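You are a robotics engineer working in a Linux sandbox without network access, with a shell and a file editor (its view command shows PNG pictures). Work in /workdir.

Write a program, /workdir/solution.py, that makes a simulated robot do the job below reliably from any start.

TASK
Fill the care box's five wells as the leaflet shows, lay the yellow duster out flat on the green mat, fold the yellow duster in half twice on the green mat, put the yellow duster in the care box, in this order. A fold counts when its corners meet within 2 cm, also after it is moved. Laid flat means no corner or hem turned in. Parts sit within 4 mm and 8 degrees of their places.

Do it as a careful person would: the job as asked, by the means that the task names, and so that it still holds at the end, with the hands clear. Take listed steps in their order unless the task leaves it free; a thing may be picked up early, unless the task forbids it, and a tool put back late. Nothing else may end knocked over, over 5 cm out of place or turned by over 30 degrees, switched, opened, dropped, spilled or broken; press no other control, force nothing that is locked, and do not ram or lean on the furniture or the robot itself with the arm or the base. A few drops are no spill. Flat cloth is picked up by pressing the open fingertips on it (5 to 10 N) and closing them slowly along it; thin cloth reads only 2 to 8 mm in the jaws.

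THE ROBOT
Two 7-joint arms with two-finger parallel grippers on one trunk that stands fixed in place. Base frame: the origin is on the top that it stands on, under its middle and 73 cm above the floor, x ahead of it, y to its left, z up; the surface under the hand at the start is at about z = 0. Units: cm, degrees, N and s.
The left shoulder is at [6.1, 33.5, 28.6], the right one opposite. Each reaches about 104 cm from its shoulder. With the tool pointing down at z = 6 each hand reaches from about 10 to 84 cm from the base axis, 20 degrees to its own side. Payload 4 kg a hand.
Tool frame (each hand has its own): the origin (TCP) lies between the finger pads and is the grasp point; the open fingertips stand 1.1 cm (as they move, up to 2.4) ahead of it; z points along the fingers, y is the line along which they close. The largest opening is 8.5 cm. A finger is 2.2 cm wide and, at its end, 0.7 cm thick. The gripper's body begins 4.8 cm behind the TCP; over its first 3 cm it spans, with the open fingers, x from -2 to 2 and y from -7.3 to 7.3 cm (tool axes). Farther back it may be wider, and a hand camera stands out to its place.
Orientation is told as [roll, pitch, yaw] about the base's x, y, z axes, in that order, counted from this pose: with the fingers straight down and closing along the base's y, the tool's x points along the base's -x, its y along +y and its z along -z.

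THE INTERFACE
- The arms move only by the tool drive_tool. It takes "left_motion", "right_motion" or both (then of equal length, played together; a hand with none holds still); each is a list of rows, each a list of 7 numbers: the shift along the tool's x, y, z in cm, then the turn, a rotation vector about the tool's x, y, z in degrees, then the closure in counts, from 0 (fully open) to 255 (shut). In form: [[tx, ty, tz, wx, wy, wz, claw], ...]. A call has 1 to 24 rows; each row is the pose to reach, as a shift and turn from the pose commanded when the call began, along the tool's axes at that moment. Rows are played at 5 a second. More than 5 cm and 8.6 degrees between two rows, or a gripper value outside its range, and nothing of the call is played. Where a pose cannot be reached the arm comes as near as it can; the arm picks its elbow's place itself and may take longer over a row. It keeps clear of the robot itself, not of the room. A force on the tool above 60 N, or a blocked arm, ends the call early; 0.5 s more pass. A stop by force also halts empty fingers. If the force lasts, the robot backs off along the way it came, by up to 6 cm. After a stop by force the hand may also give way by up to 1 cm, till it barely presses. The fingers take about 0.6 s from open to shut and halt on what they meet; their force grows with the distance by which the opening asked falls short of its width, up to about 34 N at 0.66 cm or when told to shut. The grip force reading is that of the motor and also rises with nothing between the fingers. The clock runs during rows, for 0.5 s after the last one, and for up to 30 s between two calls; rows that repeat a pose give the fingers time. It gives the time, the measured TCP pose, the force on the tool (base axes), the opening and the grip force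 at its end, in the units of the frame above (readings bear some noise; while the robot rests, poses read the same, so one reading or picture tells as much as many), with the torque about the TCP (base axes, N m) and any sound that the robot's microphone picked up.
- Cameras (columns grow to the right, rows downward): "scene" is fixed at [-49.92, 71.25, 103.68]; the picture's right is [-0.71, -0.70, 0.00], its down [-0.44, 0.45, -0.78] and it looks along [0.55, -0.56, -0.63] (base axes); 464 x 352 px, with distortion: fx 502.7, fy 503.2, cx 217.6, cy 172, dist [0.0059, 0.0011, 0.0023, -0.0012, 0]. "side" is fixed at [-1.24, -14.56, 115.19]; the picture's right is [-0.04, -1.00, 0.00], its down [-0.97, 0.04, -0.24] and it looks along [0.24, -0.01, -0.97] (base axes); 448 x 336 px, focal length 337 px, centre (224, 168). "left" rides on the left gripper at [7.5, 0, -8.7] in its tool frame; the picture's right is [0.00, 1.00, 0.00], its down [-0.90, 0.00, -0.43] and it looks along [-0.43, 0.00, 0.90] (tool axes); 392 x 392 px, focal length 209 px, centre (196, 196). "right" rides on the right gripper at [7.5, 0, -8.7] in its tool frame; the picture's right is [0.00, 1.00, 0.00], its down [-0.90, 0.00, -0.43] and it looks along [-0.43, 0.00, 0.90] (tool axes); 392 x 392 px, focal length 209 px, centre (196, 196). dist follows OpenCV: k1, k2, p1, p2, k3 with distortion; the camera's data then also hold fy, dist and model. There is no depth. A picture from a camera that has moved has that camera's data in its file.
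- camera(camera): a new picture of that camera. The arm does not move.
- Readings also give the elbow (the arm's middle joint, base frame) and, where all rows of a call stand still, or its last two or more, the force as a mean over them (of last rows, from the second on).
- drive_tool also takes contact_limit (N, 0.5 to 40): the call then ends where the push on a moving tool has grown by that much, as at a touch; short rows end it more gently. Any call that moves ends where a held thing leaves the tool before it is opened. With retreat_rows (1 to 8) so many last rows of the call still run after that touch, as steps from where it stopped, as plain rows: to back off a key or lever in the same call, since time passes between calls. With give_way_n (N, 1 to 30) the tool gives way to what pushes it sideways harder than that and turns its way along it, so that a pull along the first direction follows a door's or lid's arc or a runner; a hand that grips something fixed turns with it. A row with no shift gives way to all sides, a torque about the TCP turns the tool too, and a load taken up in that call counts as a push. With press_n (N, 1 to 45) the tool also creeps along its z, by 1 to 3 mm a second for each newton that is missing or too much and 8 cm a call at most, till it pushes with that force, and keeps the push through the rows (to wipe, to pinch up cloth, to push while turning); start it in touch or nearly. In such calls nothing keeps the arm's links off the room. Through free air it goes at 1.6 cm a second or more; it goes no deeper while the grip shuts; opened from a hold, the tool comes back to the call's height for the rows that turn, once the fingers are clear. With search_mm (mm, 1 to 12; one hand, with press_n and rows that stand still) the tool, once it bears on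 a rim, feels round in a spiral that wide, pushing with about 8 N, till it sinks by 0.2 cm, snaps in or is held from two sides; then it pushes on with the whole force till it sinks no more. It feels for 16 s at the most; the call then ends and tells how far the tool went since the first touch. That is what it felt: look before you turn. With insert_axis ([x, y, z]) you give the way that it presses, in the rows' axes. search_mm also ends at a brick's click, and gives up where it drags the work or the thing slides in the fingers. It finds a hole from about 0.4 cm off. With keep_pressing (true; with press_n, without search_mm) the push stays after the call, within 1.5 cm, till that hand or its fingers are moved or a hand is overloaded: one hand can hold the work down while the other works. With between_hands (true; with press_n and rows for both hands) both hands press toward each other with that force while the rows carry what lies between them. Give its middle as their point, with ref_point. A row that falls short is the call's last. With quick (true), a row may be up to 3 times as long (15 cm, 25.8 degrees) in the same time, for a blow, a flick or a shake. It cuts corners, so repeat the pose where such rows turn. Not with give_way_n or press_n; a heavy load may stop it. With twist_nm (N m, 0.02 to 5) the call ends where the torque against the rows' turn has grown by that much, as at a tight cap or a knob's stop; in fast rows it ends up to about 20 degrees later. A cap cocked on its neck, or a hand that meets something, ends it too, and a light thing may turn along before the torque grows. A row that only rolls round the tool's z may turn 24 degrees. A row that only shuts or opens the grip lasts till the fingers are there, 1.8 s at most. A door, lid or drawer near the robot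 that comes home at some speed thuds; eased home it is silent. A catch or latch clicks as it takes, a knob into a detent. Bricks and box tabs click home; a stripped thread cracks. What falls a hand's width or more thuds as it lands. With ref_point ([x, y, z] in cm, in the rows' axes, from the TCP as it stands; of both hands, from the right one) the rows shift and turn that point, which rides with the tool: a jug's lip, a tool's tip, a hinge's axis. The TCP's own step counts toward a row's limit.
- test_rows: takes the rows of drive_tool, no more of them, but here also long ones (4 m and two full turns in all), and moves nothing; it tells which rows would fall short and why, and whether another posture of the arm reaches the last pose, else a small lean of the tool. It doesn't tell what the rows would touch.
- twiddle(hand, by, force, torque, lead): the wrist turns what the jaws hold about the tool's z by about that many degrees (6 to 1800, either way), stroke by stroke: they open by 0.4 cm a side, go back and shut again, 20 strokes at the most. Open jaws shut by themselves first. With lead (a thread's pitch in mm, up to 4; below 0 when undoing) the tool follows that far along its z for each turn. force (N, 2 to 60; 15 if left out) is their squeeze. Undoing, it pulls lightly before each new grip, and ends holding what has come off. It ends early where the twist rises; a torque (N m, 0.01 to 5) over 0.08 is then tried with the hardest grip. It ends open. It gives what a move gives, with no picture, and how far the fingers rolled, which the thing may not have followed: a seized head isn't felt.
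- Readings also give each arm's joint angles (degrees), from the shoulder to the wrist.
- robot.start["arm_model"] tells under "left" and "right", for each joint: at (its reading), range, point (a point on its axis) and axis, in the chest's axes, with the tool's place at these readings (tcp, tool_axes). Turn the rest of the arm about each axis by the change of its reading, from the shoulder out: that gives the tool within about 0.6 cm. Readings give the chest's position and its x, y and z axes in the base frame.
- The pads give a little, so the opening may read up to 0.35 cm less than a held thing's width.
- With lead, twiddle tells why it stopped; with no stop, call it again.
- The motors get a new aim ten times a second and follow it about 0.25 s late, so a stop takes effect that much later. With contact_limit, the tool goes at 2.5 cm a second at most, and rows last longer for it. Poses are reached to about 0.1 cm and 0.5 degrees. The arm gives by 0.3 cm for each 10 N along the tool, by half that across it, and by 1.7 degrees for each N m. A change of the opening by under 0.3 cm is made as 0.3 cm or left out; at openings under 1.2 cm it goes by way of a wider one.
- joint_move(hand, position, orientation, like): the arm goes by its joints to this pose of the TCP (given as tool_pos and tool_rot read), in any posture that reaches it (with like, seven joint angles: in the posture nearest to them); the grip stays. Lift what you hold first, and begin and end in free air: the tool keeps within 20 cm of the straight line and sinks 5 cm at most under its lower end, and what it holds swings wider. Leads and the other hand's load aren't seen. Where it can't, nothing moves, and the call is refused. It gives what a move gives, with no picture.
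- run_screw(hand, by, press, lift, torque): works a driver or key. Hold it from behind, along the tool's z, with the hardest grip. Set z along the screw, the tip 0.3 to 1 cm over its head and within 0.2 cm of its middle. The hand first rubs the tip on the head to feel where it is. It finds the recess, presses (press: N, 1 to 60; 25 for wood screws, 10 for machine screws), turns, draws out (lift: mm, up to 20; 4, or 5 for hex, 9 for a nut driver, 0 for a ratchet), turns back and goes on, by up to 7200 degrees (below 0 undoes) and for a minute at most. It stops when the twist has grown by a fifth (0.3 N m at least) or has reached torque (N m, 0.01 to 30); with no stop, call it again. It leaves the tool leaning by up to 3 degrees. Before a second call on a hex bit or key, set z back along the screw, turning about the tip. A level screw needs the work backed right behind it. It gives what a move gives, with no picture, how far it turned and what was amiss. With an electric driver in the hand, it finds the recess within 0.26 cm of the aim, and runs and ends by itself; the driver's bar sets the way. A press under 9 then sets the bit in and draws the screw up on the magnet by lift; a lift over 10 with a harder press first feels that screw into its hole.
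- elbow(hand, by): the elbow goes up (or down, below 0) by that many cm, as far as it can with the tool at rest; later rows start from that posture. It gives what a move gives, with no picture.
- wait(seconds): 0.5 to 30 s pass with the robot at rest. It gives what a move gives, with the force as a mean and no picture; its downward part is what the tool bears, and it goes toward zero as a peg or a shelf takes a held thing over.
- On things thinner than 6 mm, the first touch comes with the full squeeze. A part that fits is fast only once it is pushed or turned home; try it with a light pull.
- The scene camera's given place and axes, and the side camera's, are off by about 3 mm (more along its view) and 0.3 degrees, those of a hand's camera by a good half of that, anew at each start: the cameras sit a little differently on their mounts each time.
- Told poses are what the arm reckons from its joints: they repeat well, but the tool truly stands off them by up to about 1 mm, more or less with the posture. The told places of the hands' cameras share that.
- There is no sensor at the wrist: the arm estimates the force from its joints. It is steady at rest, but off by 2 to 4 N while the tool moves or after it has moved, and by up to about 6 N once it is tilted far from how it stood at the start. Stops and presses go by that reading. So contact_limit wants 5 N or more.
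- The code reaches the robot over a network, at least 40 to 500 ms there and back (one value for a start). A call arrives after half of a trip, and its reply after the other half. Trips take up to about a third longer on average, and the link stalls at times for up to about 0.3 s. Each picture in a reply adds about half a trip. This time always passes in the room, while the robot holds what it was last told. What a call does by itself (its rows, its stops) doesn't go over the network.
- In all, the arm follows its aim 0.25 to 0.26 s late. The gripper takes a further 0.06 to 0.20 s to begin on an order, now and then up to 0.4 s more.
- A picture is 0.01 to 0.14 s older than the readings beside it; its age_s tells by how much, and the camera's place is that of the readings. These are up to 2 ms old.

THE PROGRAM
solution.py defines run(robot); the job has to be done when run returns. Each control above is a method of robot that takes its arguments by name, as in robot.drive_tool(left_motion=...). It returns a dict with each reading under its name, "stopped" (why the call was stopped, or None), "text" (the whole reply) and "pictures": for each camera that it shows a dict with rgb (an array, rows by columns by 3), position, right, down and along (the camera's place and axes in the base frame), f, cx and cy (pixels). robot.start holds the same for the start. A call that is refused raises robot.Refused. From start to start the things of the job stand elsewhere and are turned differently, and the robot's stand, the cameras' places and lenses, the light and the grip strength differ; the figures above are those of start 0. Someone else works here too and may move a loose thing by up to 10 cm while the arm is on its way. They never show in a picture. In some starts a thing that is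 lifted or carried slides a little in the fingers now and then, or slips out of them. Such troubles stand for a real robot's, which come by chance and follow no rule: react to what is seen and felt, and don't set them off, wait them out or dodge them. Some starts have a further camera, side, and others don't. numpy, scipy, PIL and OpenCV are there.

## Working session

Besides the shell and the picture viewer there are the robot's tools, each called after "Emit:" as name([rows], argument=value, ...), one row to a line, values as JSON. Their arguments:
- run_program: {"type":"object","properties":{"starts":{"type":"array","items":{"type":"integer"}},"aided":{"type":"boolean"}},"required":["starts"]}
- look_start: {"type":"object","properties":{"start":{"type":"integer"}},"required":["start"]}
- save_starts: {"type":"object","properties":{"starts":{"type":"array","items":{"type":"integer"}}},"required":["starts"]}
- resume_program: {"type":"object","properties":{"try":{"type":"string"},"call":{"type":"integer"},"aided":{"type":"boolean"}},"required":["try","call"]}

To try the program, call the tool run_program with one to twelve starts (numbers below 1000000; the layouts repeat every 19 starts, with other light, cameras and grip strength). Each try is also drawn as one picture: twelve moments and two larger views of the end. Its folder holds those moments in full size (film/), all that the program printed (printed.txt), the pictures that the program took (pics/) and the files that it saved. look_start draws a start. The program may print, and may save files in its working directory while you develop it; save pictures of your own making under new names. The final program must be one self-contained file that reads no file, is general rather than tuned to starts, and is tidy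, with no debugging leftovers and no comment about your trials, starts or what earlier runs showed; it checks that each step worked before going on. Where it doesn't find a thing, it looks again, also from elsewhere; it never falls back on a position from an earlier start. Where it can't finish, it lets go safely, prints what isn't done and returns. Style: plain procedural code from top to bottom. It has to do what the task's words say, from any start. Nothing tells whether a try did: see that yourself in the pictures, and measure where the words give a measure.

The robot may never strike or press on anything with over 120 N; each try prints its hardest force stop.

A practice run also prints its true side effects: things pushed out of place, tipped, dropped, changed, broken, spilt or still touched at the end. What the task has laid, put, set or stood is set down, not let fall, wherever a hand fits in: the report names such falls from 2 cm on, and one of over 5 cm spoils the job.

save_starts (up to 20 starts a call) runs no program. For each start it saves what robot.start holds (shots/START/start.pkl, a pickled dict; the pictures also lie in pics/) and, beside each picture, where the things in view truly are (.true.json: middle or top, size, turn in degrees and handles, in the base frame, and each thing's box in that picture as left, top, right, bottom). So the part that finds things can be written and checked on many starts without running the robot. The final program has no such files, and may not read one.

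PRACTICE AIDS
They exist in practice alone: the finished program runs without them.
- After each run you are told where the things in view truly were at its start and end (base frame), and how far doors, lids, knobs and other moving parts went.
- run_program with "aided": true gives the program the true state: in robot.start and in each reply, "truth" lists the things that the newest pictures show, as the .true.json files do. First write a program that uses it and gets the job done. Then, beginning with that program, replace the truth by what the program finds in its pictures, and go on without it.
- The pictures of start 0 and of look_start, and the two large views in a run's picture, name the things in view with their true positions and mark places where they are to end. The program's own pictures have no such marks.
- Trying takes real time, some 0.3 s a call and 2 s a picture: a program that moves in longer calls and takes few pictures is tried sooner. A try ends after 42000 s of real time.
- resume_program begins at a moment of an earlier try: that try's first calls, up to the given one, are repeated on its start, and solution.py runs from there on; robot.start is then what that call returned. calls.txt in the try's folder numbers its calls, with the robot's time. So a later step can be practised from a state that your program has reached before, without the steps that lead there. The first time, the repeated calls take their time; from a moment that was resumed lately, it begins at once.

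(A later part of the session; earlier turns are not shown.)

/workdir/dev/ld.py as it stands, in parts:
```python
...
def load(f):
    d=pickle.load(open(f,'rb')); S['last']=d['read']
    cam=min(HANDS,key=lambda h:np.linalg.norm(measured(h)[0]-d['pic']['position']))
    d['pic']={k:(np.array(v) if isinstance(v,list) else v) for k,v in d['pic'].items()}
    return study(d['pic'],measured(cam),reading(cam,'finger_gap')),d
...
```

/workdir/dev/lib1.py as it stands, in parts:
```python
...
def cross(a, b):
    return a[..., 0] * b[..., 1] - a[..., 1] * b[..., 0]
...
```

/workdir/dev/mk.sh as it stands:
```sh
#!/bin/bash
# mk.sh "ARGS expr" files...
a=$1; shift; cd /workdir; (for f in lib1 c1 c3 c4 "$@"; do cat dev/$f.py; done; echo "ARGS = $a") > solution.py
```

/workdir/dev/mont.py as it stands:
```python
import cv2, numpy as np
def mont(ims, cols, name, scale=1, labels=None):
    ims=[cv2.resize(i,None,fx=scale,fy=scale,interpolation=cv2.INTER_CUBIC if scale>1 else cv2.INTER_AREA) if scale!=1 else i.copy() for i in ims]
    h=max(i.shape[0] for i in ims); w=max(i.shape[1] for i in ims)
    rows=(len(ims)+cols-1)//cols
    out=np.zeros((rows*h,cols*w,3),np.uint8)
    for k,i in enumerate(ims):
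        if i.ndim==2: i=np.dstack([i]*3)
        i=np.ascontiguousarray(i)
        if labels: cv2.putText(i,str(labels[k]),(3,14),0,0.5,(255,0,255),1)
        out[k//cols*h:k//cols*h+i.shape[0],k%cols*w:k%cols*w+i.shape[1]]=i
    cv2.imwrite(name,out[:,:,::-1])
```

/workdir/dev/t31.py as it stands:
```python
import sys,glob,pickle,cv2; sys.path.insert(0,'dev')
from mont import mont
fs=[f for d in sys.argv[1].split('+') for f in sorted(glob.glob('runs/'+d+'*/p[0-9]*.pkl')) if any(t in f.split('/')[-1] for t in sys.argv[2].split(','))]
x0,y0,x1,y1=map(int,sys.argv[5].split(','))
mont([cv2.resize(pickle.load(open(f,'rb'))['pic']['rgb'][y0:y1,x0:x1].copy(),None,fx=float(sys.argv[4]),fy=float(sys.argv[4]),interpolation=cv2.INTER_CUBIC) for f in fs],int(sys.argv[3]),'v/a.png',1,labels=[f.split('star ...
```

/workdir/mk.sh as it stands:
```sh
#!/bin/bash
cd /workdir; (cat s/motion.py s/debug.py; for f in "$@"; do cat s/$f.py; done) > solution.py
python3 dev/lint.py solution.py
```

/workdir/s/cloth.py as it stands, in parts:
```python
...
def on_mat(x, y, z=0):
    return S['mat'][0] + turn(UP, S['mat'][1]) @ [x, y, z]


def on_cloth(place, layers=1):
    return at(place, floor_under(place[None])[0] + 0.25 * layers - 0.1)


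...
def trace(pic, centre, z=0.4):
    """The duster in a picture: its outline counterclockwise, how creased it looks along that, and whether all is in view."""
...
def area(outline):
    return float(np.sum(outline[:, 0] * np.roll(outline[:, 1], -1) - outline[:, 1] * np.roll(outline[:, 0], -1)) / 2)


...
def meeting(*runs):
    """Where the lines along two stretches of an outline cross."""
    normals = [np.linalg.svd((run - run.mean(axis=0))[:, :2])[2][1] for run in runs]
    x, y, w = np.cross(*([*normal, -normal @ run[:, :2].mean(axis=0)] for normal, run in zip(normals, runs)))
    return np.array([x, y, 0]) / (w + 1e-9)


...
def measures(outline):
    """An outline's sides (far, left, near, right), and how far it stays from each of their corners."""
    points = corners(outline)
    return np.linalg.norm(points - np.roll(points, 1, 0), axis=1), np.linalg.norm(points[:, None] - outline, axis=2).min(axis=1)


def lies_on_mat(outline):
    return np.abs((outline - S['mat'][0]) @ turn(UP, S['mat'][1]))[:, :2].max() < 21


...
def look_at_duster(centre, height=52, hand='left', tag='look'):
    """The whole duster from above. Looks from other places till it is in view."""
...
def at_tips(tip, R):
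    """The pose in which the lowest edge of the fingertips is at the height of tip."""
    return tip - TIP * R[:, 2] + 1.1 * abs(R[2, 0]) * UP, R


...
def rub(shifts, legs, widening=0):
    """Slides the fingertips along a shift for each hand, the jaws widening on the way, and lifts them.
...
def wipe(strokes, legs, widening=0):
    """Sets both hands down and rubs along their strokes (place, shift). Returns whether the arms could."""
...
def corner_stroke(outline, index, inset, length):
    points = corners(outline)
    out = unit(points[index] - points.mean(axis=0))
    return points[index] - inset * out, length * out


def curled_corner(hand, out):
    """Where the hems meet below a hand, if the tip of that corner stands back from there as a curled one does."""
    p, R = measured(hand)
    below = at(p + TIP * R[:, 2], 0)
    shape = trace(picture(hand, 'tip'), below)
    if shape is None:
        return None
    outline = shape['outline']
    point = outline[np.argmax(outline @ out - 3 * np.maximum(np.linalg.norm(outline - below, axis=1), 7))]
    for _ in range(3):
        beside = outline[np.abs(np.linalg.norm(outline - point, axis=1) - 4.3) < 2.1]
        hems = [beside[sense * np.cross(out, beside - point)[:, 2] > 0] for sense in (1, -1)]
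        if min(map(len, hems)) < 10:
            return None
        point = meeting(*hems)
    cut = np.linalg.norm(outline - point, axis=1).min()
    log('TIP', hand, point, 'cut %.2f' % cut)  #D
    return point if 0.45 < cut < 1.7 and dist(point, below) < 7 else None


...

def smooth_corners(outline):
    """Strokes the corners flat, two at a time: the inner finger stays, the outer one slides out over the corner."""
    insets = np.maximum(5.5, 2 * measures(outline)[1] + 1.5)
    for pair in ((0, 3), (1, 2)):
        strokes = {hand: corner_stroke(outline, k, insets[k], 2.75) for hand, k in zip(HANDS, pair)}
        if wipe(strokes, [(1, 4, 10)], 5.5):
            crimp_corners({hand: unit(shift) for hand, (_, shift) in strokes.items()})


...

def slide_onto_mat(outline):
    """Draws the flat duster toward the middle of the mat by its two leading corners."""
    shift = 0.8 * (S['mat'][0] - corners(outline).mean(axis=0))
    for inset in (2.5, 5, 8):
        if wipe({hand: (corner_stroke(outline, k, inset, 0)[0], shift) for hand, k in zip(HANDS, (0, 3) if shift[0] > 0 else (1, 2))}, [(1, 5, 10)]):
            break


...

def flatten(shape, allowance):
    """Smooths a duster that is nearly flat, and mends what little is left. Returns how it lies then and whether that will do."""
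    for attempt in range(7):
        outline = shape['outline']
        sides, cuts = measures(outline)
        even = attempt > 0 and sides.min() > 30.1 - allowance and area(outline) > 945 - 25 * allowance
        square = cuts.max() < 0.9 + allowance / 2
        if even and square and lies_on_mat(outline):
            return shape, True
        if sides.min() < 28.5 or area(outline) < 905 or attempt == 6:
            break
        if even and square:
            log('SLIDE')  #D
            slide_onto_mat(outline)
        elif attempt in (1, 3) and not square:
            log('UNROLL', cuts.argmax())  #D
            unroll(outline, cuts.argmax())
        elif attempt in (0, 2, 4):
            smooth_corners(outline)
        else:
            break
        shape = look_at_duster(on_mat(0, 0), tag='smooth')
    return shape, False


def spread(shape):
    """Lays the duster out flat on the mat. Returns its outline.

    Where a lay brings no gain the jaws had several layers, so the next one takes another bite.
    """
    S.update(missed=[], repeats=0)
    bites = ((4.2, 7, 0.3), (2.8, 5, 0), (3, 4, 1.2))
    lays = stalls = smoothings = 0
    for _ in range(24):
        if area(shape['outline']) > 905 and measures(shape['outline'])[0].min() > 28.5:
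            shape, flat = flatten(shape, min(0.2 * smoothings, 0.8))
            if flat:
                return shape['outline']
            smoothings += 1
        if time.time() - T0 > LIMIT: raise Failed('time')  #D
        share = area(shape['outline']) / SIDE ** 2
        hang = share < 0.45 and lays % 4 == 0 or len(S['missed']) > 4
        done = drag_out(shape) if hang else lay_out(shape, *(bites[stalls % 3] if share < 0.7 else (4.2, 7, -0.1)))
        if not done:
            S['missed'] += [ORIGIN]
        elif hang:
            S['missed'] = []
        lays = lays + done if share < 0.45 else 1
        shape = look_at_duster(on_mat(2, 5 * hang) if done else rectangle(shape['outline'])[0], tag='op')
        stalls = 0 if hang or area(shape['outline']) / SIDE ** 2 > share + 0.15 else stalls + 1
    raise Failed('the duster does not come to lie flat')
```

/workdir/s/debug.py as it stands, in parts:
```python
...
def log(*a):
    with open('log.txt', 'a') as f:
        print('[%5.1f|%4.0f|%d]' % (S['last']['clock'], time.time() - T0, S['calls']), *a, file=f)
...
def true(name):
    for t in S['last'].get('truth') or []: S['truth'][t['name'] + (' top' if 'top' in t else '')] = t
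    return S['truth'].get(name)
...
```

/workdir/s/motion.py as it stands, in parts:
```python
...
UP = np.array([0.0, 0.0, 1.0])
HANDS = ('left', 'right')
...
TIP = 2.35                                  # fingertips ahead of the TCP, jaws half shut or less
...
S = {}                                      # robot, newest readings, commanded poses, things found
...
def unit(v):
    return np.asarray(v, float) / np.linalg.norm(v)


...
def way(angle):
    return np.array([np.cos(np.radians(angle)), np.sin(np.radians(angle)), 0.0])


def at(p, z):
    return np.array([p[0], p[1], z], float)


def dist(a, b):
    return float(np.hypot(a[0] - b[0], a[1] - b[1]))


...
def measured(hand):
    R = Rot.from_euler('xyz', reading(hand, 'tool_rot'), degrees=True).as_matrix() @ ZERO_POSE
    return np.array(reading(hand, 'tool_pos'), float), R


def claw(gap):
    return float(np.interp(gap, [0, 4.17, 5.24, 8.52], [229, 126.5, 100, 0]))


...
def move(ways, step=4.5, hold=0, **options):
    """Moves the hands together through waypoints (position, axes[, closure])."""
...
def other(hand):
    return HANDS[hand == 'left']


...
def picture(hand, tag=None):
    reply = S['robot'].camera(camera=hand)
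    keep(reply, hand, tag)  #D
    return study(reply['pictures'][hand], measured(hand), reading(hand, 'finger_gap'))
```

View /workdir/v/a.png

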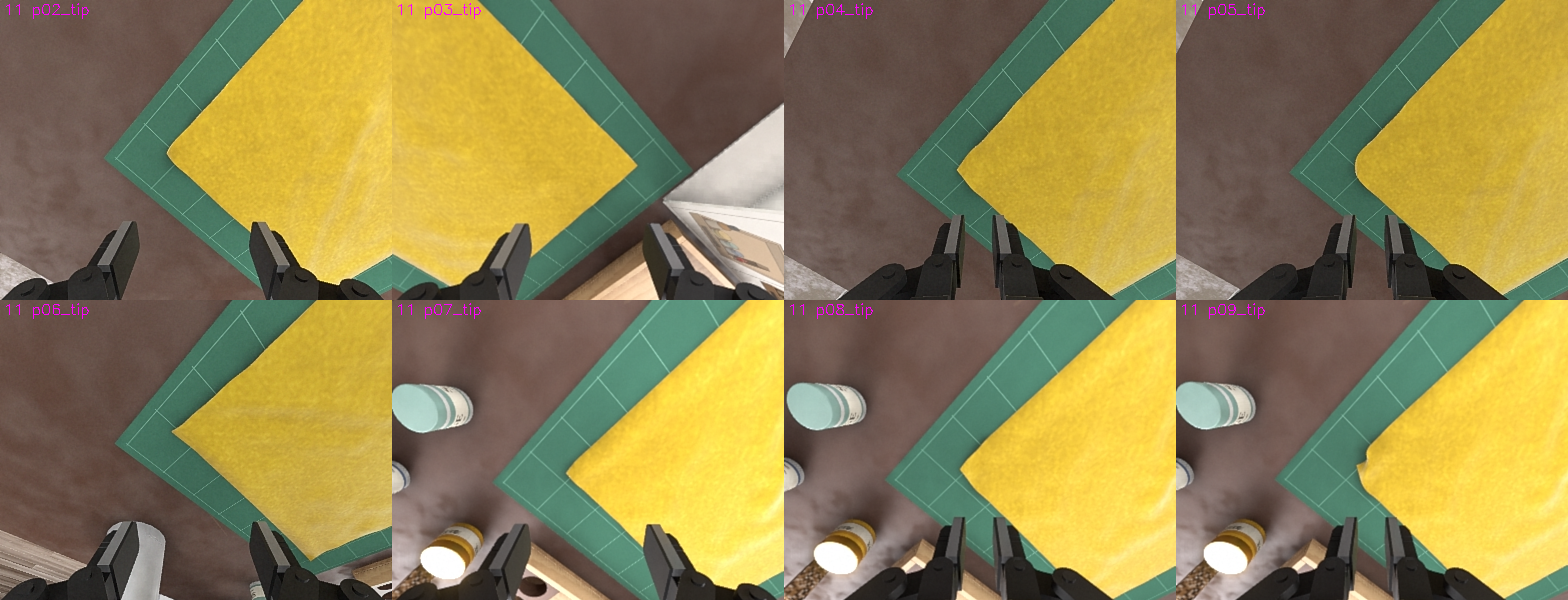

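```bash
cd /workdir; python3 - <<'E'
c=open('s/cloth.py').read()
a=c.index('def curled_corner('); b=c.index('def slide_onto_mat(')
c=c[:a]+'''def tip_below(hand, out):
    """Where the hems meet at the corner below a hand, and how far the duster's tip stands back from there."""
    p, R = measured(hand)
    point = below = at(p + TIP * R[:, 2], 0)
    shape = trace(picture(hand, 'tip'), below)
    if shape is None:
        return point, 0
    outline = shape['outline']
    point = outline[np.argmax(outline @ out - 3 * np.maximum(np.linalg.norm(outline - below, axis=1), 7))]
    for _ in range(3):
        beside = outline[np.abs(np.linalg.norm(outline - point, axis=1) - 4.3) < 2.1]
        hems = [beside[sense * np.cross(out, beside - point)[:, 2] > 0] for sense in (1, -1)]
        if min(map(len, hems)) < 10 or dist(point, below) > 7:
            return point, 0
        point = meeting(*hems)
    log('TIP', hand, point, 'cut %.2f' % np.linalg.norm(outline - point, axis=1).min())  #D
    return point, np.linalg.norm(outline - point, axis=1).min()


def crimp(outs):
    """Bends down the tips that curl up below the hands, because folding would turn them in. Returns the hands that did."""
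    ways = {}
    for hand, out in outs.items():
        point, cut = tip_below(hand, out)
        if 0.48 < cut < 1.6:
            place = on_cloth(point - np.clip(2.55 + cut, 3.15, 3.65) * out)
            ways[hand] = [(*at_tips(place + z * UP, S['aim'][hand][1]), claw(1.3)) for z in (4, 0.3)]
    if ways and move(ways, step=2, hold=1):
        rub({hand: 0.9 * outs[hand] for hand in ways}, [(1, 0, 5), (-0.05, 5, 6)], 1.8)
        [tip_below(hand, outs[hand]) for hand in ways]  #D
    return list(ways)


def smooth_corners(outline, crimped):
    """Strokes the corners flat, two at a time: the inner finger stays, the outer one slides out over the corner."""
    insets = np.maximum(5.5, 2 * measures(outline)[1] + 1.5)
    for pair in ({'left': 0, 'right': 3}, {'left': 1, 'right': 2}):
        strokes = {hand: corner_stroke(outline, k, insets[k], 2.75) for hand, k in pair.items()}
        if wipe(strokes, [(1, 4, 10)], 5.5):
            crimped.update(pair[hand] for hand in crimp({hand: unit(strokes[hand][1]) for hand in HANDS if pair[hand] not in crimped}))


def unroll(outline, index):
    """Rubs a corner that is tucked under out over the mat's edge and back, so that the edge catches it and turns it out."""
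    cut, hand = measures(outline)[1][index], HANDS[index // 2]
    place, out = corner_stroke(outline, index, cut + 1.1, 1)
    across = way(S['mat'][1] + (90, 90, -90, 0)[index])
    shift = max(22 - (place - (cut - 1.1) * out - S['mat'][0]) @ across, 1) * across
    for inset in (3, 6, 9):
        if wipe({hand: (place, shift), other(hand): (corner_stroke(outline, index - 2, inset, 0)[0], shift @ out * out)},
                [(1, 5, 8), (1 - max(1, 7 / np.linalg.norm(shift)), 5, 10)]):
            break


'''+c[b:]
c=c.replace('''    for attempt in range(7):
        outline = shape['outline']''','''    crimped = set()
    for attempt in range(7):
        outline = shape['outline']''').replace("            smooth_corners(outline)\n","            smooth_corners(outline, crimped)\n")
open('s/cloth.py','w').write(c)
E
python3 - <<'E'
import pickle,glob
for st in (105,106,112,114):
    f=sorted(glob.glob(f'runs/056_start{st}/p01*.pkl'))[0]
    for f in sorted(glob.glob(f'runs/056_start{st}/p0*.pkl'))[:4]:
        t=[x for x in pickle.load(open(f,'rb'))['truth'] if x['name']=='green mat']
        if t: print(st,t[0]['top']); break
E
grep -n "smooth duster\|op duster" runs/056_start114/log.txt; grep -n "S\['mat'\]" s/places.py | head
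```

```text
105 [39.5, 33.5, 0.2]
106 [34.5, 28.5, 0.2]
112 [39.5, 18.5, 0.2]
114 [39.5, 8.5, 0.2]
5:[ 54.4| 336|26] op duster [[41.0, 10.8, 0.7], [34.6, 30.0, 0.3], [49.4, 12.1, 0.3], [43.4, -9.2, 0.3]] 3.9 0.52
14:[ 92.9| 715|41] op duster [[35.6, 3.6, 0.3], [19.8, 10.3, 0.4], [45.8, 10.6, 0.3], [30.5, -13.0, 0.1]] 2.9 0.62
31:[130.7|1136|58] op duster [[54.1, -10.8, 0.3], [30.7, -2.6, 1.5], [23.6, 18.3, 0.3], [52.4, 16.2, 0.3]] 1.8 0.91
42:[171.5|1544|75] op duster [[56.3, -6.5, 0.3], [28.9, -5.7, 0.3], [27.8, 24.1, 0.3], [56.9, 22.7, 0.3]] 2.3 0.93
46:[199.0|1689|90] smooth duster [[58.4, -10.0, 0.3], [28.8, -8.4, 0.3], [28.3, 21.4, 0.3], [59.2, 21.0, 0.3]] 1.3 0.99
50:[218.0|1796|100] smooth duster [[60.8, -7.9, 0.1], [31.4, -5.9, 0.3], [30.7, 23.4, 0.3], [62.1, 23.4, 0.1]] 1.0 0.98
54:[245.3|1953|115] smooth duster [[58.8, -11.0, 0.3], [28.8, -8.2, 0.3], [29.1, 22.1, 0.3], [60.3, 20.1, 0.3]] 1.1 1.0
58:[264.1|2039|125] smooth duster [[61.5, -8.8, 0.1], [31.6, -5.7, 0.3], [31.8, 24.3, 0.3], [63.1, 22.7, 0.1]] 1.0 1.0
62:[292.0|2165|140] smooth duster [[58.3, -11.4, 0.3], [28.4, -7.6, 0.3], [29.7, 22.6, 0.3], [60.9, 19.5, 0.1]] 0.9 1.0
79:    for (centre, yaw), low, high, top in ((S['mat'], (-21, -21), (21, 21), MAT_TOP), (S['box'], (-14, -12.5), (14, 12.5), BOX_WALL),
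```

```bash
cd /workdir; cat > s/xe.py <<'E'


MAT = (39.5, 33.5)
def experiment(o):
    unroll(o, 2)
    picture('right', 'after')
    shape = look_at_duster(on_mat(0, 0), tag='unroll')
E
./mk.sh vision places models parts cloth fold x15 xe; sed -n 69,73p runs/056_start105/calls.txt
```

```text
69 178.0 s test_rows
70 180.5 s drive_tool
71 180.8 s camera
72 181.9 s test_rows
73 187.1 s drive_tool
```

Emit:
resume_program(try="056_start105", call=71, aided=true)

```text
start 105: the program ran to its end; ended at 204 s after 13 calls; force stops 0; side effects: none; picture: runs/063_start105/film.png
truly, at the start (base frame, cm): oak oil bottle middle [21.7, -25.6, 5.3], turned 153.0 degrees; beeswax jar middle [1.5, 11.4, 2.4], turned 41.0 degrees; green touch-up pot middle [10.1, 10.2, 2.8], turned 60.0 degrees; blue touch-up pot middle [6.2, -9.4, 2.8], turned -155.0 degrees; cork block middle [17.7, 5.9, 3.5], turned 155.0 degrees; yellow duster middle [38.0, 67.2, 1.8], its own corners [[43.8, 71.5, 0.1], [37.9, 66.5, 0.3], [25.7, 63.7, 0.1], [36.2, 77.9, -0.3]], 31% lying open; green mat top [39.5, 33.5, 0.2], turned -90.0 degrees; care box top [44.1, -3.5, 0.8], turned -90.0 degrees; care box middle [41.0, -3.5, 1.8], turned -90.0 degrees; care leaflet middle [65.4, -9.0, 13.3], turned -90.0 degrees
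truly, at the end (base frame, cm): oak oil bottle middle [21.7, -25.6, 5.3], turned 153.0 degrees; beeswax jar middle [1.5, 11.4, 2.4], turned 41.0 degrees; green touch-up pot middle [10.1, 10.2, 2.8], turned 60.0 degrees; blue touch-up pot middle [6.2, -9.4, 2.8], turned -155.0 degrees; cork block middle [17.7, 5.9, 3.5], turned 155.0 degrees; yellow duster middle [43.4, 31.2, 0.3], its own corners [[27.8, 46.9, 0.3], [59.5, 46.4, 0.7], [59.0, 15.1, 0.3], [29.1, 17.4, 0.3]], 99% lying open; green mat top [39.5, 33.5, 0.2], turned -90.0 degrees; care box top [44.1, -3.5, 0.8], turned -90.0 degrees; care box middle [41.0, -3.5, 1.8], turned -90.0 degrees; care leaflet middle [65.4, -9.0, 13.3], turned -90.0 degrees
```

```bash
cd /workdir; cat runs/063*/log.txt; python3 dev/t31.py 063 start,after,unroll 3 1.2 0,0,392,392
```

```text
[180.8|1115|1] start    FL1 [59.1 46.2  0.7] NL0 [27.7 46.8  0.3] NR3 [29.1 17.1  0.3] FR2 [58.9 15.   0.3] 1.1 [8.52, 8.47]
[180.8|1115|1] [31.42 31.18 31.04 31.44] [0.5  0.28 1.55 0.12]
[180.8|1116|1] GRIPS [56.87 44.4   0.35] [29.17 17.31  0.35] cost 30 spin 0 (-46, 0) (90, 0)
[190.7|1157|5] leg      FL1 [56.1 43.3  0.7] NL0 [24.5 41.   0.3] NR3 [29.1 11.1  0. ] FR2 [59.3 13.2  0.3] 1.0 [1.92, 1.92]
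[194.2|1189|6] leg      FL1 [59.6 46.5  0.7] NL0 [27.8 46.9  0.3] NR3 [29.1 17.5  0.2] FR2 [59.  15.1  0.3] 1.3 [1.92, 1.92]
[195.9|1199|7] wiped    FL1 [59.5 46.4  0.7] NL0 [27.8 46.9  0.3] NR3 [29.1 17.4  0.3] FR2 [59.  15.1  0.3] 1.0 [1.92, 1.92]
[203.6|1219|13] unroll duster [[27.8, 46.9, 0.3], [59.5, 46.4, 0.7], [59.0, 15.1, 0.3], [29.1, 17.4, 0.3]] 1.0 0.99
[203.6|1219|13] area 973 sides, cuts [31.6 31.4 30.8 31.1] [0.6 0.3 1.5 0. ]
```

View /workdir/v/a.png

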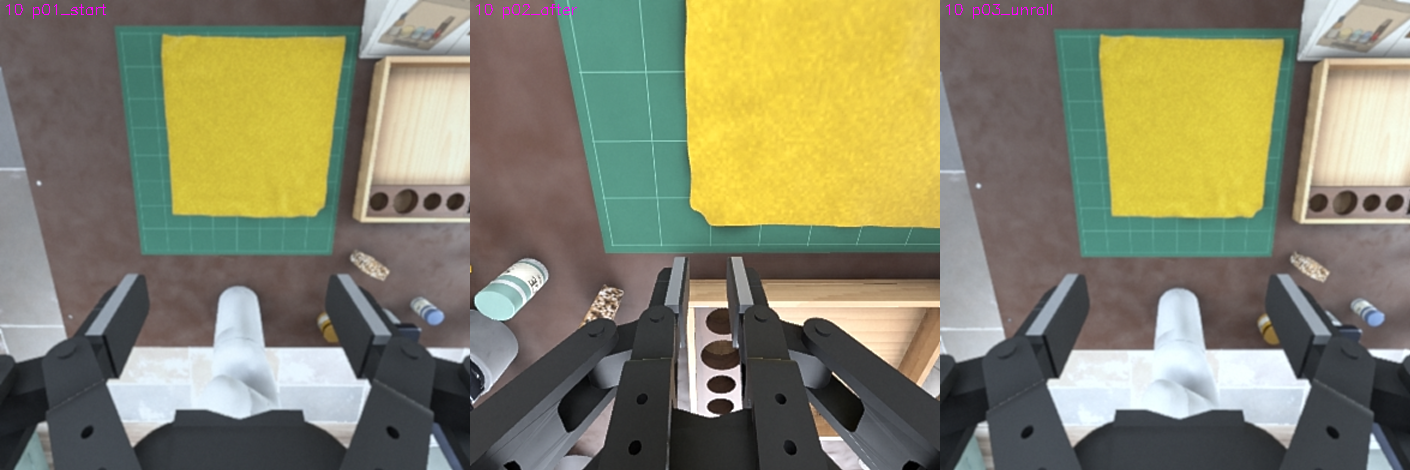

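```bash
cd /workdir; cat > s/xe.py <<'E'


MAT = (39.5, 33.5)
def cured():
    C = np.array(true('yellow duster')['own_corners'])
    return np.linalg.norm(C[1] - C[3]) > 43.0


def edge(outline, index, inset, beyond, force, rows, tag):
    log('VARIANT', tag)
    cut, hand = measures(outline)[1][index], HANDS[index // 2]
    place, out = corner_stroke(outline, index, inset, 1)
    tip = corner_stroke(outline, index, 2 * cut, 1)[0]
    across = way(-90)
    shift = (21 + beyond - (tip - S['mat'][0]) @ across) * across
    strokes = {hand: (place, shift), other(hand): (corner_stroke(outline, index - 2, 3, 0)[0], shift @ out * out)}
    assert wipe(strokes, [(1, force, 7)] + [(f, force, rows) for f in (0.75, 0.55, 0.35, 0)])


def experiment(o):
    edge(o, 2, 5.5, 1.0, 4, 4, 'inset 5.5')
    picture('right', 'after')
    if not cured():
        edge(o, 2, 8, 1.0, 4, 3, 'inset 8')
        picture('right', 'after')
E
./mk.sh vision places models parts cloth fold x15 xe
```

```text
(no output)
```

Emit:
resume_program(try="056_start105", call=71, aided=true)

```text
start 105: the program ran to its end; ended at 202 s after 11 calls; force stops 0; side effects: none; picture: runs/064_start105/film.png
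truly, at the start (base frame, cm): oak oil bottle middle [21.7, -25.6, 5.3], turned 153.0 degrees; beeswax jar middle [1.5, 11.4, 2.4], turned 41.0 degrees; green touch-up pot middle [10.1, 10.2, 2.8], turned 60.0 degrees; blue touch-up pot middle [6.2, -9.4, 2.8], turned -155.0 degrees; cork block middle [17.7, 5.9, 3.5], turned 155.0 degrees; yellow duster middle [38.0, 67.2, 1.8], its own corners [[43.8, 71.5, 0.1], [37.9, 66.5, 0.3], [25.7, 63.7, 0.1], [36.2, 77.9, -0.3]], 31% lying open; green mat top [39.5, 33.5, 0.2], turned -90.0 degrees; care box top [44.1, -3.5, 0.8], turned -90.0 degrees; care box middle [41.0, -3.5, 1.8], turned -90.0 degrees; care leaflet middle [65.4, -9.0, 13.3], turned -90.0 degrees
truly, at the end (base frame, cm): oak oil bottle middle [21.7, -25.6, 5.3], turned 153.0 degrees; beeswax jar middle [1.5, 11.4, 2.4], turned 41.0 degrees; green touch-up pot middle [10.1, 10.2, 2.8], turned 60.0 degrees; blue touch-up pot middle [6.2, -9.4, 2.8], turned -155.0 degrees; cork block middle [17.7, 5.9, 3.5], turned 155.0 degrees; yellow duster middle [43.2, 30.7, 0.3], its own corners [[27.4, 46.1, 0.3], [59.1, 46.2, 0.7], [59.0, 14.9, 0.3], [27.7, 15.3, 0.3]], 100% lying open; green mat top [39.5, 33.5, 0.2], turned -90.0 degrees; care box top [44.1, -3.5, 0.8], turned -90.0 degrees; care box middle [41.0, -3.5, 1.8], turned -90.0 degrees; care leaflet middle [65.4, -9.0, 13.3], turned -90.0 degrees
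```

```bash
cd /workdir; cat runs/064*/log.txt
```

```text
[180.8|   3|1] start    FL1 [59.1 46.2  0.7] NL0 [27.7 46.8  0.3] NR3 [29.1 17.1  0.3] FR2 [58.9 15.   0.3] 1.1 [8.52, 8.47]
[180.8|   3|1] [31.41 31.17 31.04 31.46] [0.5  0.31 1.51 0.08]
[180.8|   3|1] VARIANT inset 5.5
[180.8|   3|1] GRIPS [56.84 44.39  0.35] [31.18 19.29  0.5 ] cost 25 spin 0 (-46, 0) (45, -8)
[190.3|  46|5] leg      FL1 [56.1 43.2  0.7] NL0 [24.6 40.4  0.3] NR3 [29.3 10.8  0.1] FR2 [59.3 12.8  0.3] 1.1 [1.92, 1.92]
[192.6|  64|6] leg      FL1 [56.8 44.   0.7] NL0 [25.1 41.6  0.3] NR3 [29.4 12.2  0.1] FR2 [59.2 13.1  0.3] 1.1 [1.92, 1.92]
[195.0|  86|7] leg      FL1 [57.4 44.5  0.7] NL0 [25.7 42.6  0.3] NR3 [28.6 12.1  0.1] FR2 [59.2 13.6  0.3] 1.2 [1.92, 1.92]
[197.4| 114|8] leg      FL1 [58.1 45.2  0.7] NL0 [26.3 43.9  0.3] NR3 [28.  13.1  0.3] FR2 [59.2 14.1  0.3] 1.1 [1.92, 1.92]
[199.7| 143|9] leg      FL1 [59.1 46.2  0.7] NL0 [27.4 46.1  0.3] NR3 [27.8 15.3  0.3] FR2 [59.  14.9  0.3] 1.1 [1.92, 1.92]
[201.5| 154|10] wiped    FL1 [59.1 46.2  0.7] NL0 [27.4 46.1  0.3] NR3 [27.7 15.3  0.3] FR2 [59.  14.9  0.3] 1.1 [1.92, 1.92]
```

```bash
cd /workdir; python3 - <<'E'
c=open('s/cloth.py').read()
a=c.index('def unroll('); b=c.index('def slide_onto_mat(')
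c=c[:a]+'''def unroll(outline, index, beyond):
    """Draws a corner that is tucked under out over the mat's edge and back, so that the edge catches its tip and turns it out."""
    cut, hand = measures(outline)[1][index], HANDS[index // 2]
    tip, out = corner_stroke(outline, index, 2 * cut, 1)
    across = way(S['mat'][1] + (90, 90, -90, 0)[index])
    length = max(21 + beyond - (tip - S['mat'][0]) @ across, 0.5)
    for inset in (3, 6, 9):
        if wipe({hand: (tip - (1.5 + beyond) * out, length * across),
                 other(hand): (corner_stroke(outline, index - 2, inset, 0)[0], length * (across @ out) * out)},
                [(1, 4, 8), (min(0, 1 - (4 + 2 * cut) / length), 4, 14)]):
            break


'''+c[b:]
a=c.index('def flatten('); b=c.index('def spread(')
c=c[:a]+'''def flatten(shape, allowance):
    """Smooths a duster that is nearly flat, and mends what little is left. Returns how it lies then and whether that will do."""
    crimped, tried = set(), []
    while True:
        outline = shape['outline']
        sides, cuts = measures(outline)
        worst = int(cuts.argmax())
        even = bool(tried) and sides.min() > 30.1 - allowance and area(outline) > 945 - 25 * allowance
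        square = cuts[worst] < 1.05 + allowance / 3
        if even and square and lies_on_mat(outline):
            return shape, True
        if sides.min() < 28.5 or area(outline) < 905 or cuts[worst] > 4:
            return shape, False
        if even and square and tried.count('slide') < 2:
            log('SLIDE')  #D
            slide_onto_mat(outline)
            tried.append('slide')
        elif tried and not square and tried.count(worst) < 2:
            log('UNROLL', worst)  #D
            unroll(outline, worst, 1 + 0.7 * tried.count(worst))
            tried.append(worst)
        elif tried.count('smooth') < 2:
            smooth_corners(outline, crimped)
            tried.append('smooth')
        else:
            return shape, False
        shape = look_at_duster(on_mat(0, 0), tag='smooth')


'''+c[b:]
open('s/cloth.py','w').write(c)
E
cat > s/xe.py <<'E'


MAT = (39.5, 33.5)
def experiment(o):
    shape, ok = flatten(dict(outline=o), 0)
    log('FLAT', ok)
E
./mk.sh vision places models parts cloth fold x15 xe
```

```text
(no output)
```

Emit:
resume_program(try="056_start105", call=71, aided=true)

```text
start 105: the program ran to its end; ended at 257 s after 46 calls; force stops 0; side effects: none; picture: runs/065_start105/film.png
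truly, at the start (base frame, cm): oak oil bottle middle [21.7, -25.6, 5.3], turned 153.0 degrees; beeswax jar middle [1.5, 11.4, 2.4], turned 41.0 degrees; green touch-up pot middle [10.1, 10.2, 2.8], turned 60.0 degrees; blue touch-up pot middle [6.2, -9.4, 2.8], turned -155.0 degrees; cork block middle [17.7, 5.9, 3.5], turned 155.0 degrees; yellow duster middle [38.0, 67.2, 1.8], its own corners [[43.8, 71.5, 0.1], [37.9, 66.5, 0.3], [25.7, 63.7, 0.1], [36.2, 77.9, -0.3]], 31% lying open; green mat top [39.5, 33.5, 0.2], turned -90.0 degrees; care box top [44.1, -3.5, 0.8], turned -90.0 degrees; care box middle [41.0, -3.5, 1.8], turned -90.0 degrees; care leaflet middle [65.4, -9.0, 13.3], turned -90.0 degrees
truly, at the end (base frame, cm): oak oil bottle middle [21.7, -25.6, 5.3], turned 153.0 degrees; beeswax jar middle [1.5, 11.4, 2.4], turned 41.0 degrees; green touch-up pot middle [10.1, 10.2, 2.8], turned 60.0 degrees; blue touch-up pot middle [6.2, -9.4, 2.8], turned -155.0 degrees; cork block middle [17.7, 5.9, 3.5], turned 155.0 degrees; yellow duster middle [41.5, 32.6, 0.3], its own corners [[27.7, 49.9, 0.3], [59.2, 45.8, 0.7], [55.2, 14.8, 0.3], [24.0, 19.3, 0.3]], 100% lying open; green mat top [39.5, 33.5, 0.2], turned -90.0 degrees; care box top [44.1, -3.5, 0.8], turned -90.0 degrees; care box middle [41.0, -3.5, 1.8], turned -90.0 degrees
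```

```bash
cd /workdir; cat runs/065*/log.txt
```

```text
[180.8|   3|1] start    FL1 [59.1 46.2  0.7] NL0 [27.7 46.8  0.3] NR3 [29.1 17.1  0.3] FR2 [58.9 15.   0.3] 1.1 [8.52, 8.47]
[180.8|   3|1] [31.41 31.17 31.04 31.46] [0.5  0.31 1.51 0.08]
[180.8|   3|1] GRIPS [55.06 42.63  0.35] [54.84 19.01  1.06] cost 92 spin 0 (-45, 0) (29, 40)
[190.6|  55|5] leg      FL1 [61.8 42.9  0.7] NL0 [30.3 44.1  0.3] NR3 [31.6 14.3  0.3] FR2 [61.  12.   0.2] 1.3 [6.77, 6.77]
[192.6|  67|6] wiped    FL1 [61.9 42.7  0.7] NL0 [30.5 43.9  0.3] NR3 [31.6 14.3  0.3] FR2 [61.3 11.9  0.2] 1.1 [6.77, 6.77]
[192.6|  69|7] TIP left [61.74 43.09  0.  ] cut 0.47
[192.6|  72|8] GRIPS [31.66 42.58  0.5 ] [31.18 19.29  0.35] cost 12 spin 0 (45, -8) (134, 0)
[203.6| 123|12] leg      FL1 [61.8 42.7  0.7] NL0 [30.2 43.9  0.3] NR3 [31.1 14.1  0.3] FR2 [61.1 11.9  0.3] 1.1 [6.79, 6.79]
[205.4| 133|13] wiped    FL1 [61.8 42.7  0.7] NL0 [30.2 43.9  0.3] NR3 [31.1 14.   0.3] FR2 [61.1 11.9  0.3] 1.0 [6.79, 6.77]
[205.4| 134|14] TIP left [30.55 43.62 -0.  ] cut 0.05
[205.4| 137|15] TIP right [29.8  12.07  0.  ] cut 1.63
[213.4| 157|20] smooth duster [[30.2, 43.9, 0.3], [61.8, 42.7, 0.7], [61.1, 11.9, 0.3], [31.1, 14.0, 0.3]] 1.0 1.0
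[213.4| 158|20] area 983 sides, cuts [31.3 31.5 31.7 31.2] [0.4 0.3 1.6 0.3]
[213.4| 158|20] UNROLL 2
[213.4| 158|20] GRIPS [59.63 40.9   0.35] [33.75 15.93  0.5 ] cost 24 spin 0 (-46, 0) (45, -8)
[223.1| 203|24] leg      FL1 [60.5 41.4  0.7] NL0 [28.7 41.3  0.3] NR3 [31.2 11.3  0.1] FR2 [61.2 11.5  0.4] 0.9 [1.99, 1.97]
[227.5| 243|25] leg      FL1 [64.  44.8  0.6] NL0 [32.6 47.7  0.3] NR3 [29.9 17.2  0.3] FR2 [60.8 13.3  0.2] 1.1 [1.99, 1.99]
[229.4| 254|26] wiped    FL1 [64.1 44.6  0.5] NL0 [32.6 47.7  0.3] NR3 [29.7 17.2  0.3] FR2 [60.8 13.3  0.2] 1.1 [1.97, 1.97]
[235.2| 270|31] LOOK AGAIN [39.5 33.5  0. ] True True
[238.4| 279|36] smooth duster [[32.6, 47.7, 0.3], [64.1, 44.6, 0.5], [60.8, 13.3, 0.2], [29.7, 17.2, 0.3]] 1.1 0.99
[238.4| 279|36] area 977 sides, cuts [31.6 31.5 30.5 31.4] [0.5 0.2 0.7 0.2]
[238.4| 279|36] SLIDE
[238.4| 280|36] GRIPS [34.37 45.52  0.5 ] [31.49 18.63  0.35] cost 10 spin 0 (69, -8) (69, 0)
[248.2| 325|40] leg      FL1 [59.3 45.8  0.7] NL0 [27.7 49.9  0.2] NR3 [24.  19.3  0.3] FR2 [55.2 14.8  0.3] 1.2 [1.92, 1.92]
[249.9| 335|41] wiped    FL1 [59.2 45.8  0.7] NL0 [27.7 49.9  0.3] NR3 [24.  19.3  0.3] FR2 [55.2 14.8  0.3] 1.1 [1.92, 1.87]
[256.0| 352|46] smooth duster [[27.7, 49.9, 0.3], [59.2, 45.8, 0.7], [55.2, 14.8, 0.3], [24.0, 19.3, 0.3]] 1.1 1.0
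[256.0| 352|46] area 978 sides, cuts [31.7 31.4 30.7 31.4] [0.6 0.2 0.6 0.2]
[256.0| 352|46] FLAT True
```

```bash
cd /workdir; python3 - <<'E'
import re,glob
for tag in ('fold1','fold2','stow'):
    rows=[]
    for f in sorted(glob.glob('runs/0[456][0-9]_*/log.txt')):
        if int(f[5:8])<45: continue
        L=open(f).read().split('\n')
        for i,l in enumerate(L):
            if 'RESULT '+tag in l and 'area' in L[i-1]:
                e=eval(l.split('RESULT '+tag)[1])
                err=e[1] if tag=='fold1' else e[-1]
                if err<6: rows.append((err,f[5:18],L[i-1].split('] ',1)[1]))
    print(tag,len(rows))
    for r in sorted(rows):
        if tag!='fold1' or r[0]>1.3: print('  ',*r)
E
```

```text
fold1 80
   1.4 047_start85/l area 485 sides, cuts [31.4 15.4 31.5 15.4] [0.2 0.2 0.1 0.1]
   1.4 047_start89/l area 500 sides, cuts [31.6 15.7 32.  15.7] [0.1 0.6 0.4 0.1]
   1.4 047_start92/l area 503 sides, cuts [32.  15.5 32.2 15.8] [0.1 0.6 0.5 0.1]
   1.4 051_start104/ area 507 sides, cuts [32.4 15.7 32.  15.8] [0.1 0.2 0.3 0. ]
   1.7 051_start100/ area 511 sides, cuts [32.  15.7 32.2 16. ] [0.1 0.5 0.1 0.1]
   1.7 051_start95/l area 509 sides, cuts [32.1 16.1 32.5 15.5] [0.1 1.1 0.3 0.1]
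   1.7 051_start97/l area 504 sides, cuts [32.1 15.9 31.8 15.5] [0.1 0.2 0.4 0.1]
   1.9 047_start85/l area 487 sides, cuts [31.7 15.4 31.4 15.5] [0.1 0.6 0.4 0.1]
   1.9 051_start101/ area 484 sides, cuts [31.4 15.9 31.4 14.9] [0.4 0.1 0.4 0.4]
   2.0 045_start63/l area 497 sides, cuts [31.9 15.7 32.1 15.4] [0.2 0.7 0.3 0.1]
   2.0 051_start103/ area 502 sides, cuts [31.6 15.4 33.2 15.8] [0.3 1.8 0.6 0.3]
   2.1 046_start73/l area 497 sides, cuts [31.8 15.8 31.9 15.4] [0.1 0.6 0.4 0.1]
   2.1 047_start83/l area 496 sides, cuts [31.7 15.6 31.7 15.7] [0.2 0.6 0.4 0.1]
   2.1 047_start83/l area 499 sides, cuts [31.5 15.8 32.1 15.6] [0.2 0.8 0.5 0.1]
   2.6 060_start116/ area 499 sides, cuts [31.4 15.7 32.2 15.7] [0.2 0.7 0.4 0.1]
   2.7 056_start116/ area 499 sides, cuts [31.4 15.8 32.2 15.6] [0.1 0.6 0.4 0. ]
   2.8 051_start97/l area 495 sides, cuts [31.6 16.2 32.3 15. ] [0.4 0.7 0.6 1. ]
   3.3 045_start68/l area 492 sides, cuts [32.1 15.  31.7 15.8] [0.2 0.4 0.7 0.1]
   3.9 045_start68/l area 495 sides, cuts [32.8 15.5 31.2 15.7] [1.5 0.5 0.3 0.1]
   3.9 047_start81/l area 507 sides, cuts [31.2 15.1 33.8 16.6] [0.1 0.5 3.2 0.4]
   4.5 045_start64/l area 510 sides, cuts [31.2 16.8 32.6 15.5] [0.2 1.8 0.5 0.4]
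   5.9 045_start64/l area 488 sides, cuts [30.8 15.6 32.3 15.6] [1.  1.2 0.8 0.4]
fold2 42
   1.0 056_start110/ area 254 sides, cuts [16.  15.9 16.4 15.4] [0.8 0.3 0.4 0.1]
   1.2 046_start76/l area 250 sides, cuts [16.  15.7 16.1 15.5] [0.2 0.5 0.2 0.1]
   1.3 051_start103/ area 254 sides, cuts [16.1 15.3 16.5 16. ] [0.3 0.5 0.4 0.4]
   1.3 056_start113/ area 263 sides, cuts [16.6 16.8 16.  15.7] [1.1 0.5 0.3 0. ]
   1.4 046_start72/l area 252 sides, cuts [15.9 15.7 16.4 15.4] [0.5 0.3 0.4 0.1]
   1.5 046_start71/l area 263 sides, cuts [16.7 15.7 16.9 15.9] [1.  0.7 0.5 0.1]
   1.6 047_start90/l area 254 sides, cuts [15.9 15.8 16.7 15.5] [0.7 0.5 0.5 0.3]
   1.6 056_start109/ area 258 sides, cuts [16.3 16.2 16.3 15.5] [0.2 0.5 0.2 0.2]
   1.6 061_start116/ area 261 sides, cuts [15.8 17.  17.2 15.2] [0.6 1.4 0.7 0. ]
   1.7 045_start65/l area 265 sides, cuts [16.4 16.4 16.7 15.7] [0.6 0.5 0.3 0.2]
   1.7 045_start66/l area 250 sides, cuts [16.  15.6 15.9 15.6] [0.4 0.4 0.2 0.1]
   1.7 051_start93/l area 263 sides, cuts [16.1 16.2 16.9 15.7] [0.3 0.8 0.5 0.3]
   1.8 045_start64/l area 269 sides, cuts [16.7 16.4 16.8 15.8] [0.4 0.8 0.3 0.3]
   1.8 046_start80/l area 254 sides, cuts [15.9 16.4 16.2 15.4] [0.8 0.4 0.4 0.1]
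   1.9 045_start58/l area 261 sides, cuts [16.1 15.9 16.6 15.9] [0.4 0.2 0.4 0. ]
   2.0 051_start104/ area 258 sides, cuts [16.  15.9 16.8 16. ] [0.6 1.  0.7 0.3]
   2.1 045_start67/l area 254 sides, cuts [15.9 15.8 16.5 15.7] [0.3 0.3 0.4 0. ]
   2.1 045_start68/l area 250 sides, cuts [15.7 15.7 16.5 15.3] [0.4 0.6 0.3 0. ]
   2.1 051_start98/l area 263 sides, cuts [16.3 16.4 16.9 15.4] [0.5 0.7 0.3 0.2]
   2.3 045_start59/l area 259 sides, cuts [16.2 16.4 16.4 15.6] [1.2 0.2 0.7 0.1]
   2.3 046_start77/l area 261 sides, cuts [16.1 15.9 17.  15.9] [0.4 1.  0.5 0.4]
   2.3 051_start104/ area 263 sides, cuts [15.8 15.8 17.8 15.7] [0.1 1.3 0.5 0.3]
   2.3 056_start108/ area 255 sides, cuts [16.1 16.8 16.3 15.2] [1.9 0.3 0.4 0.1]
   2.5 046_start70/l area 260 sides, cuts [16.1 15.9 16.8 16.1] [0.5 1.6 0.5 0.3]
   2.5 046_start73/l area 252 sides, cuts [16.  15.5 16.4 15.5] [0.2 0.4 0.3 0.1]
   2.5 046_start79/l area 264 sides, cuts [15.8 16.4 17.6 15.5] [1.  0.6 0.7 0.1]
   2.7 045_start60/l area 247 sides, cuts [16.  15.  16.1 15.8] [0.5 0.6 0.4 0.1]
   2.7 046_start74/l area 263 sides, cuts [16.1 16.  17.  15.8] [0.2 0.8 0.2 0.2]
   2.8 045_start63/l area 258 sides, cuts [16.3 15.7 16.5 15.8] [0.3 1.  0.2 0.3]
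   2.8 051_start101/ area 248 sides, cuts [16.2 15.3 16.2 15.6] [0.3 1.1 0.5 0.6]
   3.0 045_start59/l area 257 sides, cuts [16.1 16.2 16.5 15.3] [1.3 0.4 0.2 0.1]
   3.7 056_start116/ area 261 sides, cuts [16.1 16.6 16.4 15.5] [0.8 0.2 0.2 0.1]
   3.8 046_start69/l area 259 sides, cuts [16.7 16.1 16.5 15.1] [0.7 0.8 0.1 0.1]
   3.8 051_start96/l area 260 sides, cuts [15.7 16.6 17.4 15.2] [0.5 1.6 0.7 0.1]
   3.8 051_start97/l area 254 sides, cuts [16.3 15.2 16.3 16.3] [0.2 0.8 0.9 0.3]
   4.0 051_start102/ area 280 sides, cuts [16.4 16.5 18.5 16.2] [0.7 1.3 0.5 0. ]
   4.0 051_start97/l area 272 sides, cuts [15.8 18.1 17.9 15.1] [0.5 2.3 0.4 0.7]
   4.1 051_start99/l area 250 sides, cuts [15.7 14.5 17.3 15.8] [0.2 0.3 0.9 0.2]
   4.2 051_start95/l area 249 sides, cuts [13.5 15.9 19.  16. ] [0.5 1.6 0.8 0.6]
   4.3 045_start61/l area 255 sides, cuts [16.1 16.  16.  15.5] [0.3 0.2 0.1 0.1]
   4.6 045_start61/l area 264 sides, cuts [16.5 18.3 16.2 14.9] [2.2 1.2 0.2 0.3]
   5.0 051_start100/ area 260 sides, cuts [15.  16.1 18.6 15.9] [0.1 2.4 0.6 0.3]
stow 35
   0.7 045_start57/l area 262 sides, cuts [16.1 16.5 16.5 15.7] [0.4 0.6 0.3 0. ]
   0.9 045_start66/l area 254 sides, cuts [15.9 16.2 16.1 15.5] [0.5 0.4 0.2 0.1]
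   0.9 056_start110/ area 259 sides, cuts [16.1 16.3 16.4 15.6] [0.6 0.4 0.4 0.1]
   1.0 045_start64/l area 267 sides, cuts [16.2 16.5 16.7 15.8] [0.2 0.4 0.4 0. ]
   1.0 045_start68/l area 253 sides, cuts [15.7 16.1 16.3 15.4] [0.6 0.6 0.4 0.1]
   1.0 051_start98/l area 261 sides, cuts [16.1 16.1 16.6 15.7] [0.2 0.4 0.5 0.1]
   1.1 056_start109/ area 256 sides, cuts [16.  16.  16.2 15.7] [0.2 0.5 0.1 0.1]
   1.2 045_start61/l area 256 sides, cuts [15.8 16.2 16.3 15.6] [0.3 0.4 0.4 0.1]
   1.2 056_start113/ area 267 sides, cuts [16.7 17.3 16.3 15.4] [1.3 0.8 0.6 0.4]
   1.3 046_start71/l area 262 sides, cuts [15.9 16.2 16.6 15.9] [0.1 0.7 0.3 0.1]
   1.4 045_start58/l area 263 sides, cuts [16.3 16.  16.3 16.1] [0.2 0.4 0.2 0.3]
   1.4 045_start67/l area 255 sides, cuts [16.  15.9 16.3 15.6] [0.2 0.4 0.3 0.2]
   1.4 051_start103/ area 196 sides, cuts [11.9 17.2 15.4 12.5] [0.3 2.8 0.1 0.6]
   1.4 051_start93/l area 263 sides, cuts [16.1 16.1 16.7 15.9] [0.1 0.5 0.5 0.3]
   1.5 045_start65/l area 258 sides, cuts [15.2 16.3 17.2 15.5] [0.1 0.6 0.7 0.1]
   1.5 046_start80/l area 259 sides, cuts [16.5 15.9 16.  16. ] [0.4 0.4 0.2 0.3]
   1.6 051_start104/ area 252 sides, cuts [15.1 16.4 16.9 15.3] [0.4 1.  0.5 0. ]
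   1.7 046_start72/l area 254 sides, cuts [16.3 15.9 15.9 15.6] [0.2 0.6 0.1 0.6]
   2.1 046_start76/l area 252 sides, cuts [16.1 16.3 15.8 15.3] [0.2 0.8 0.2 0.3]
   2.1 051_start97/l area 259 sides, cuts [16.3 16.5 16.4 15.5] [0.6 0.3 0.6 0.4]
   2.3 045_start63/l area 258 sides, cuts [16.2 16.2 16.3 15.6] [0.2 0.5 0.1 0.3]
   2.3 051_start104/ area 251 sides, cuts [15.5 15.4 17.1 15.6] [0.1 1.3 0.2 0.5]
   2.3 056_start108/ area 257 sides, cuts [15.8 17.  16.3 15.2] [1.5 0.4 0.4 0.1]
   2.3 056_start116/ area 267 sides, cuts [16.2 16.8 16.7 15.6] [0.4 0.3 0.3 0.2]
   2.6 046_start77/l area 398 sides, cuts [274.6  18.1  73.2 202.7] [  0.2   0.1  71.8 274.5]
   2.8 046_start79/l area 250 sides, cuts [14.  16.5 17.6 15.5] [1.1 0.6 1.3 0.1]
   2.9 046_start74/l area 268 sides, cuts [16.4 17.6 16.1 15.7] [0.2 1.7 0.2 0.5]
   3.0 046_start73/l area 259 sides, cuts [16.2 16.4 16.4 15.4] [0.1 0.8 0.1 0.3]
   3.2 046_start69/l area 273 sides, cuts [16.5 18.5 16.4 15.4] [0.7 2.2 0.2 0.3]
   3.2 051_start101/ area 257 sides, cuts [15.9 16.6 16.8 15.4] [0.9 1.5 0.1 0.3]
   3.4 046_start70/l area 429 sides, cuts [25.8  5.7 26.5 12. ] [0.2 0.  0.1 0.3]
   3.7 051_start102/ area 288 sides, cuts [17.  16.7 18.6 16.1] [0.5 1.1 0.7 0.1]
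   3.8 051_start96/l area 244 sides, cuts [14.4 16.8 17.8 14.3] [0.5 1.9 0.7 0.4]
   4.0 051_start97/l area 210 sides, cuts [18.2 17.1 15.2 13.5] [0.2 2.8 0.1 3.6]
   4.3 051_start99/l area 258 sides, cuts [16.3 16.3 17.8 15.5] [1.  1.9 0.6 1.8]
```

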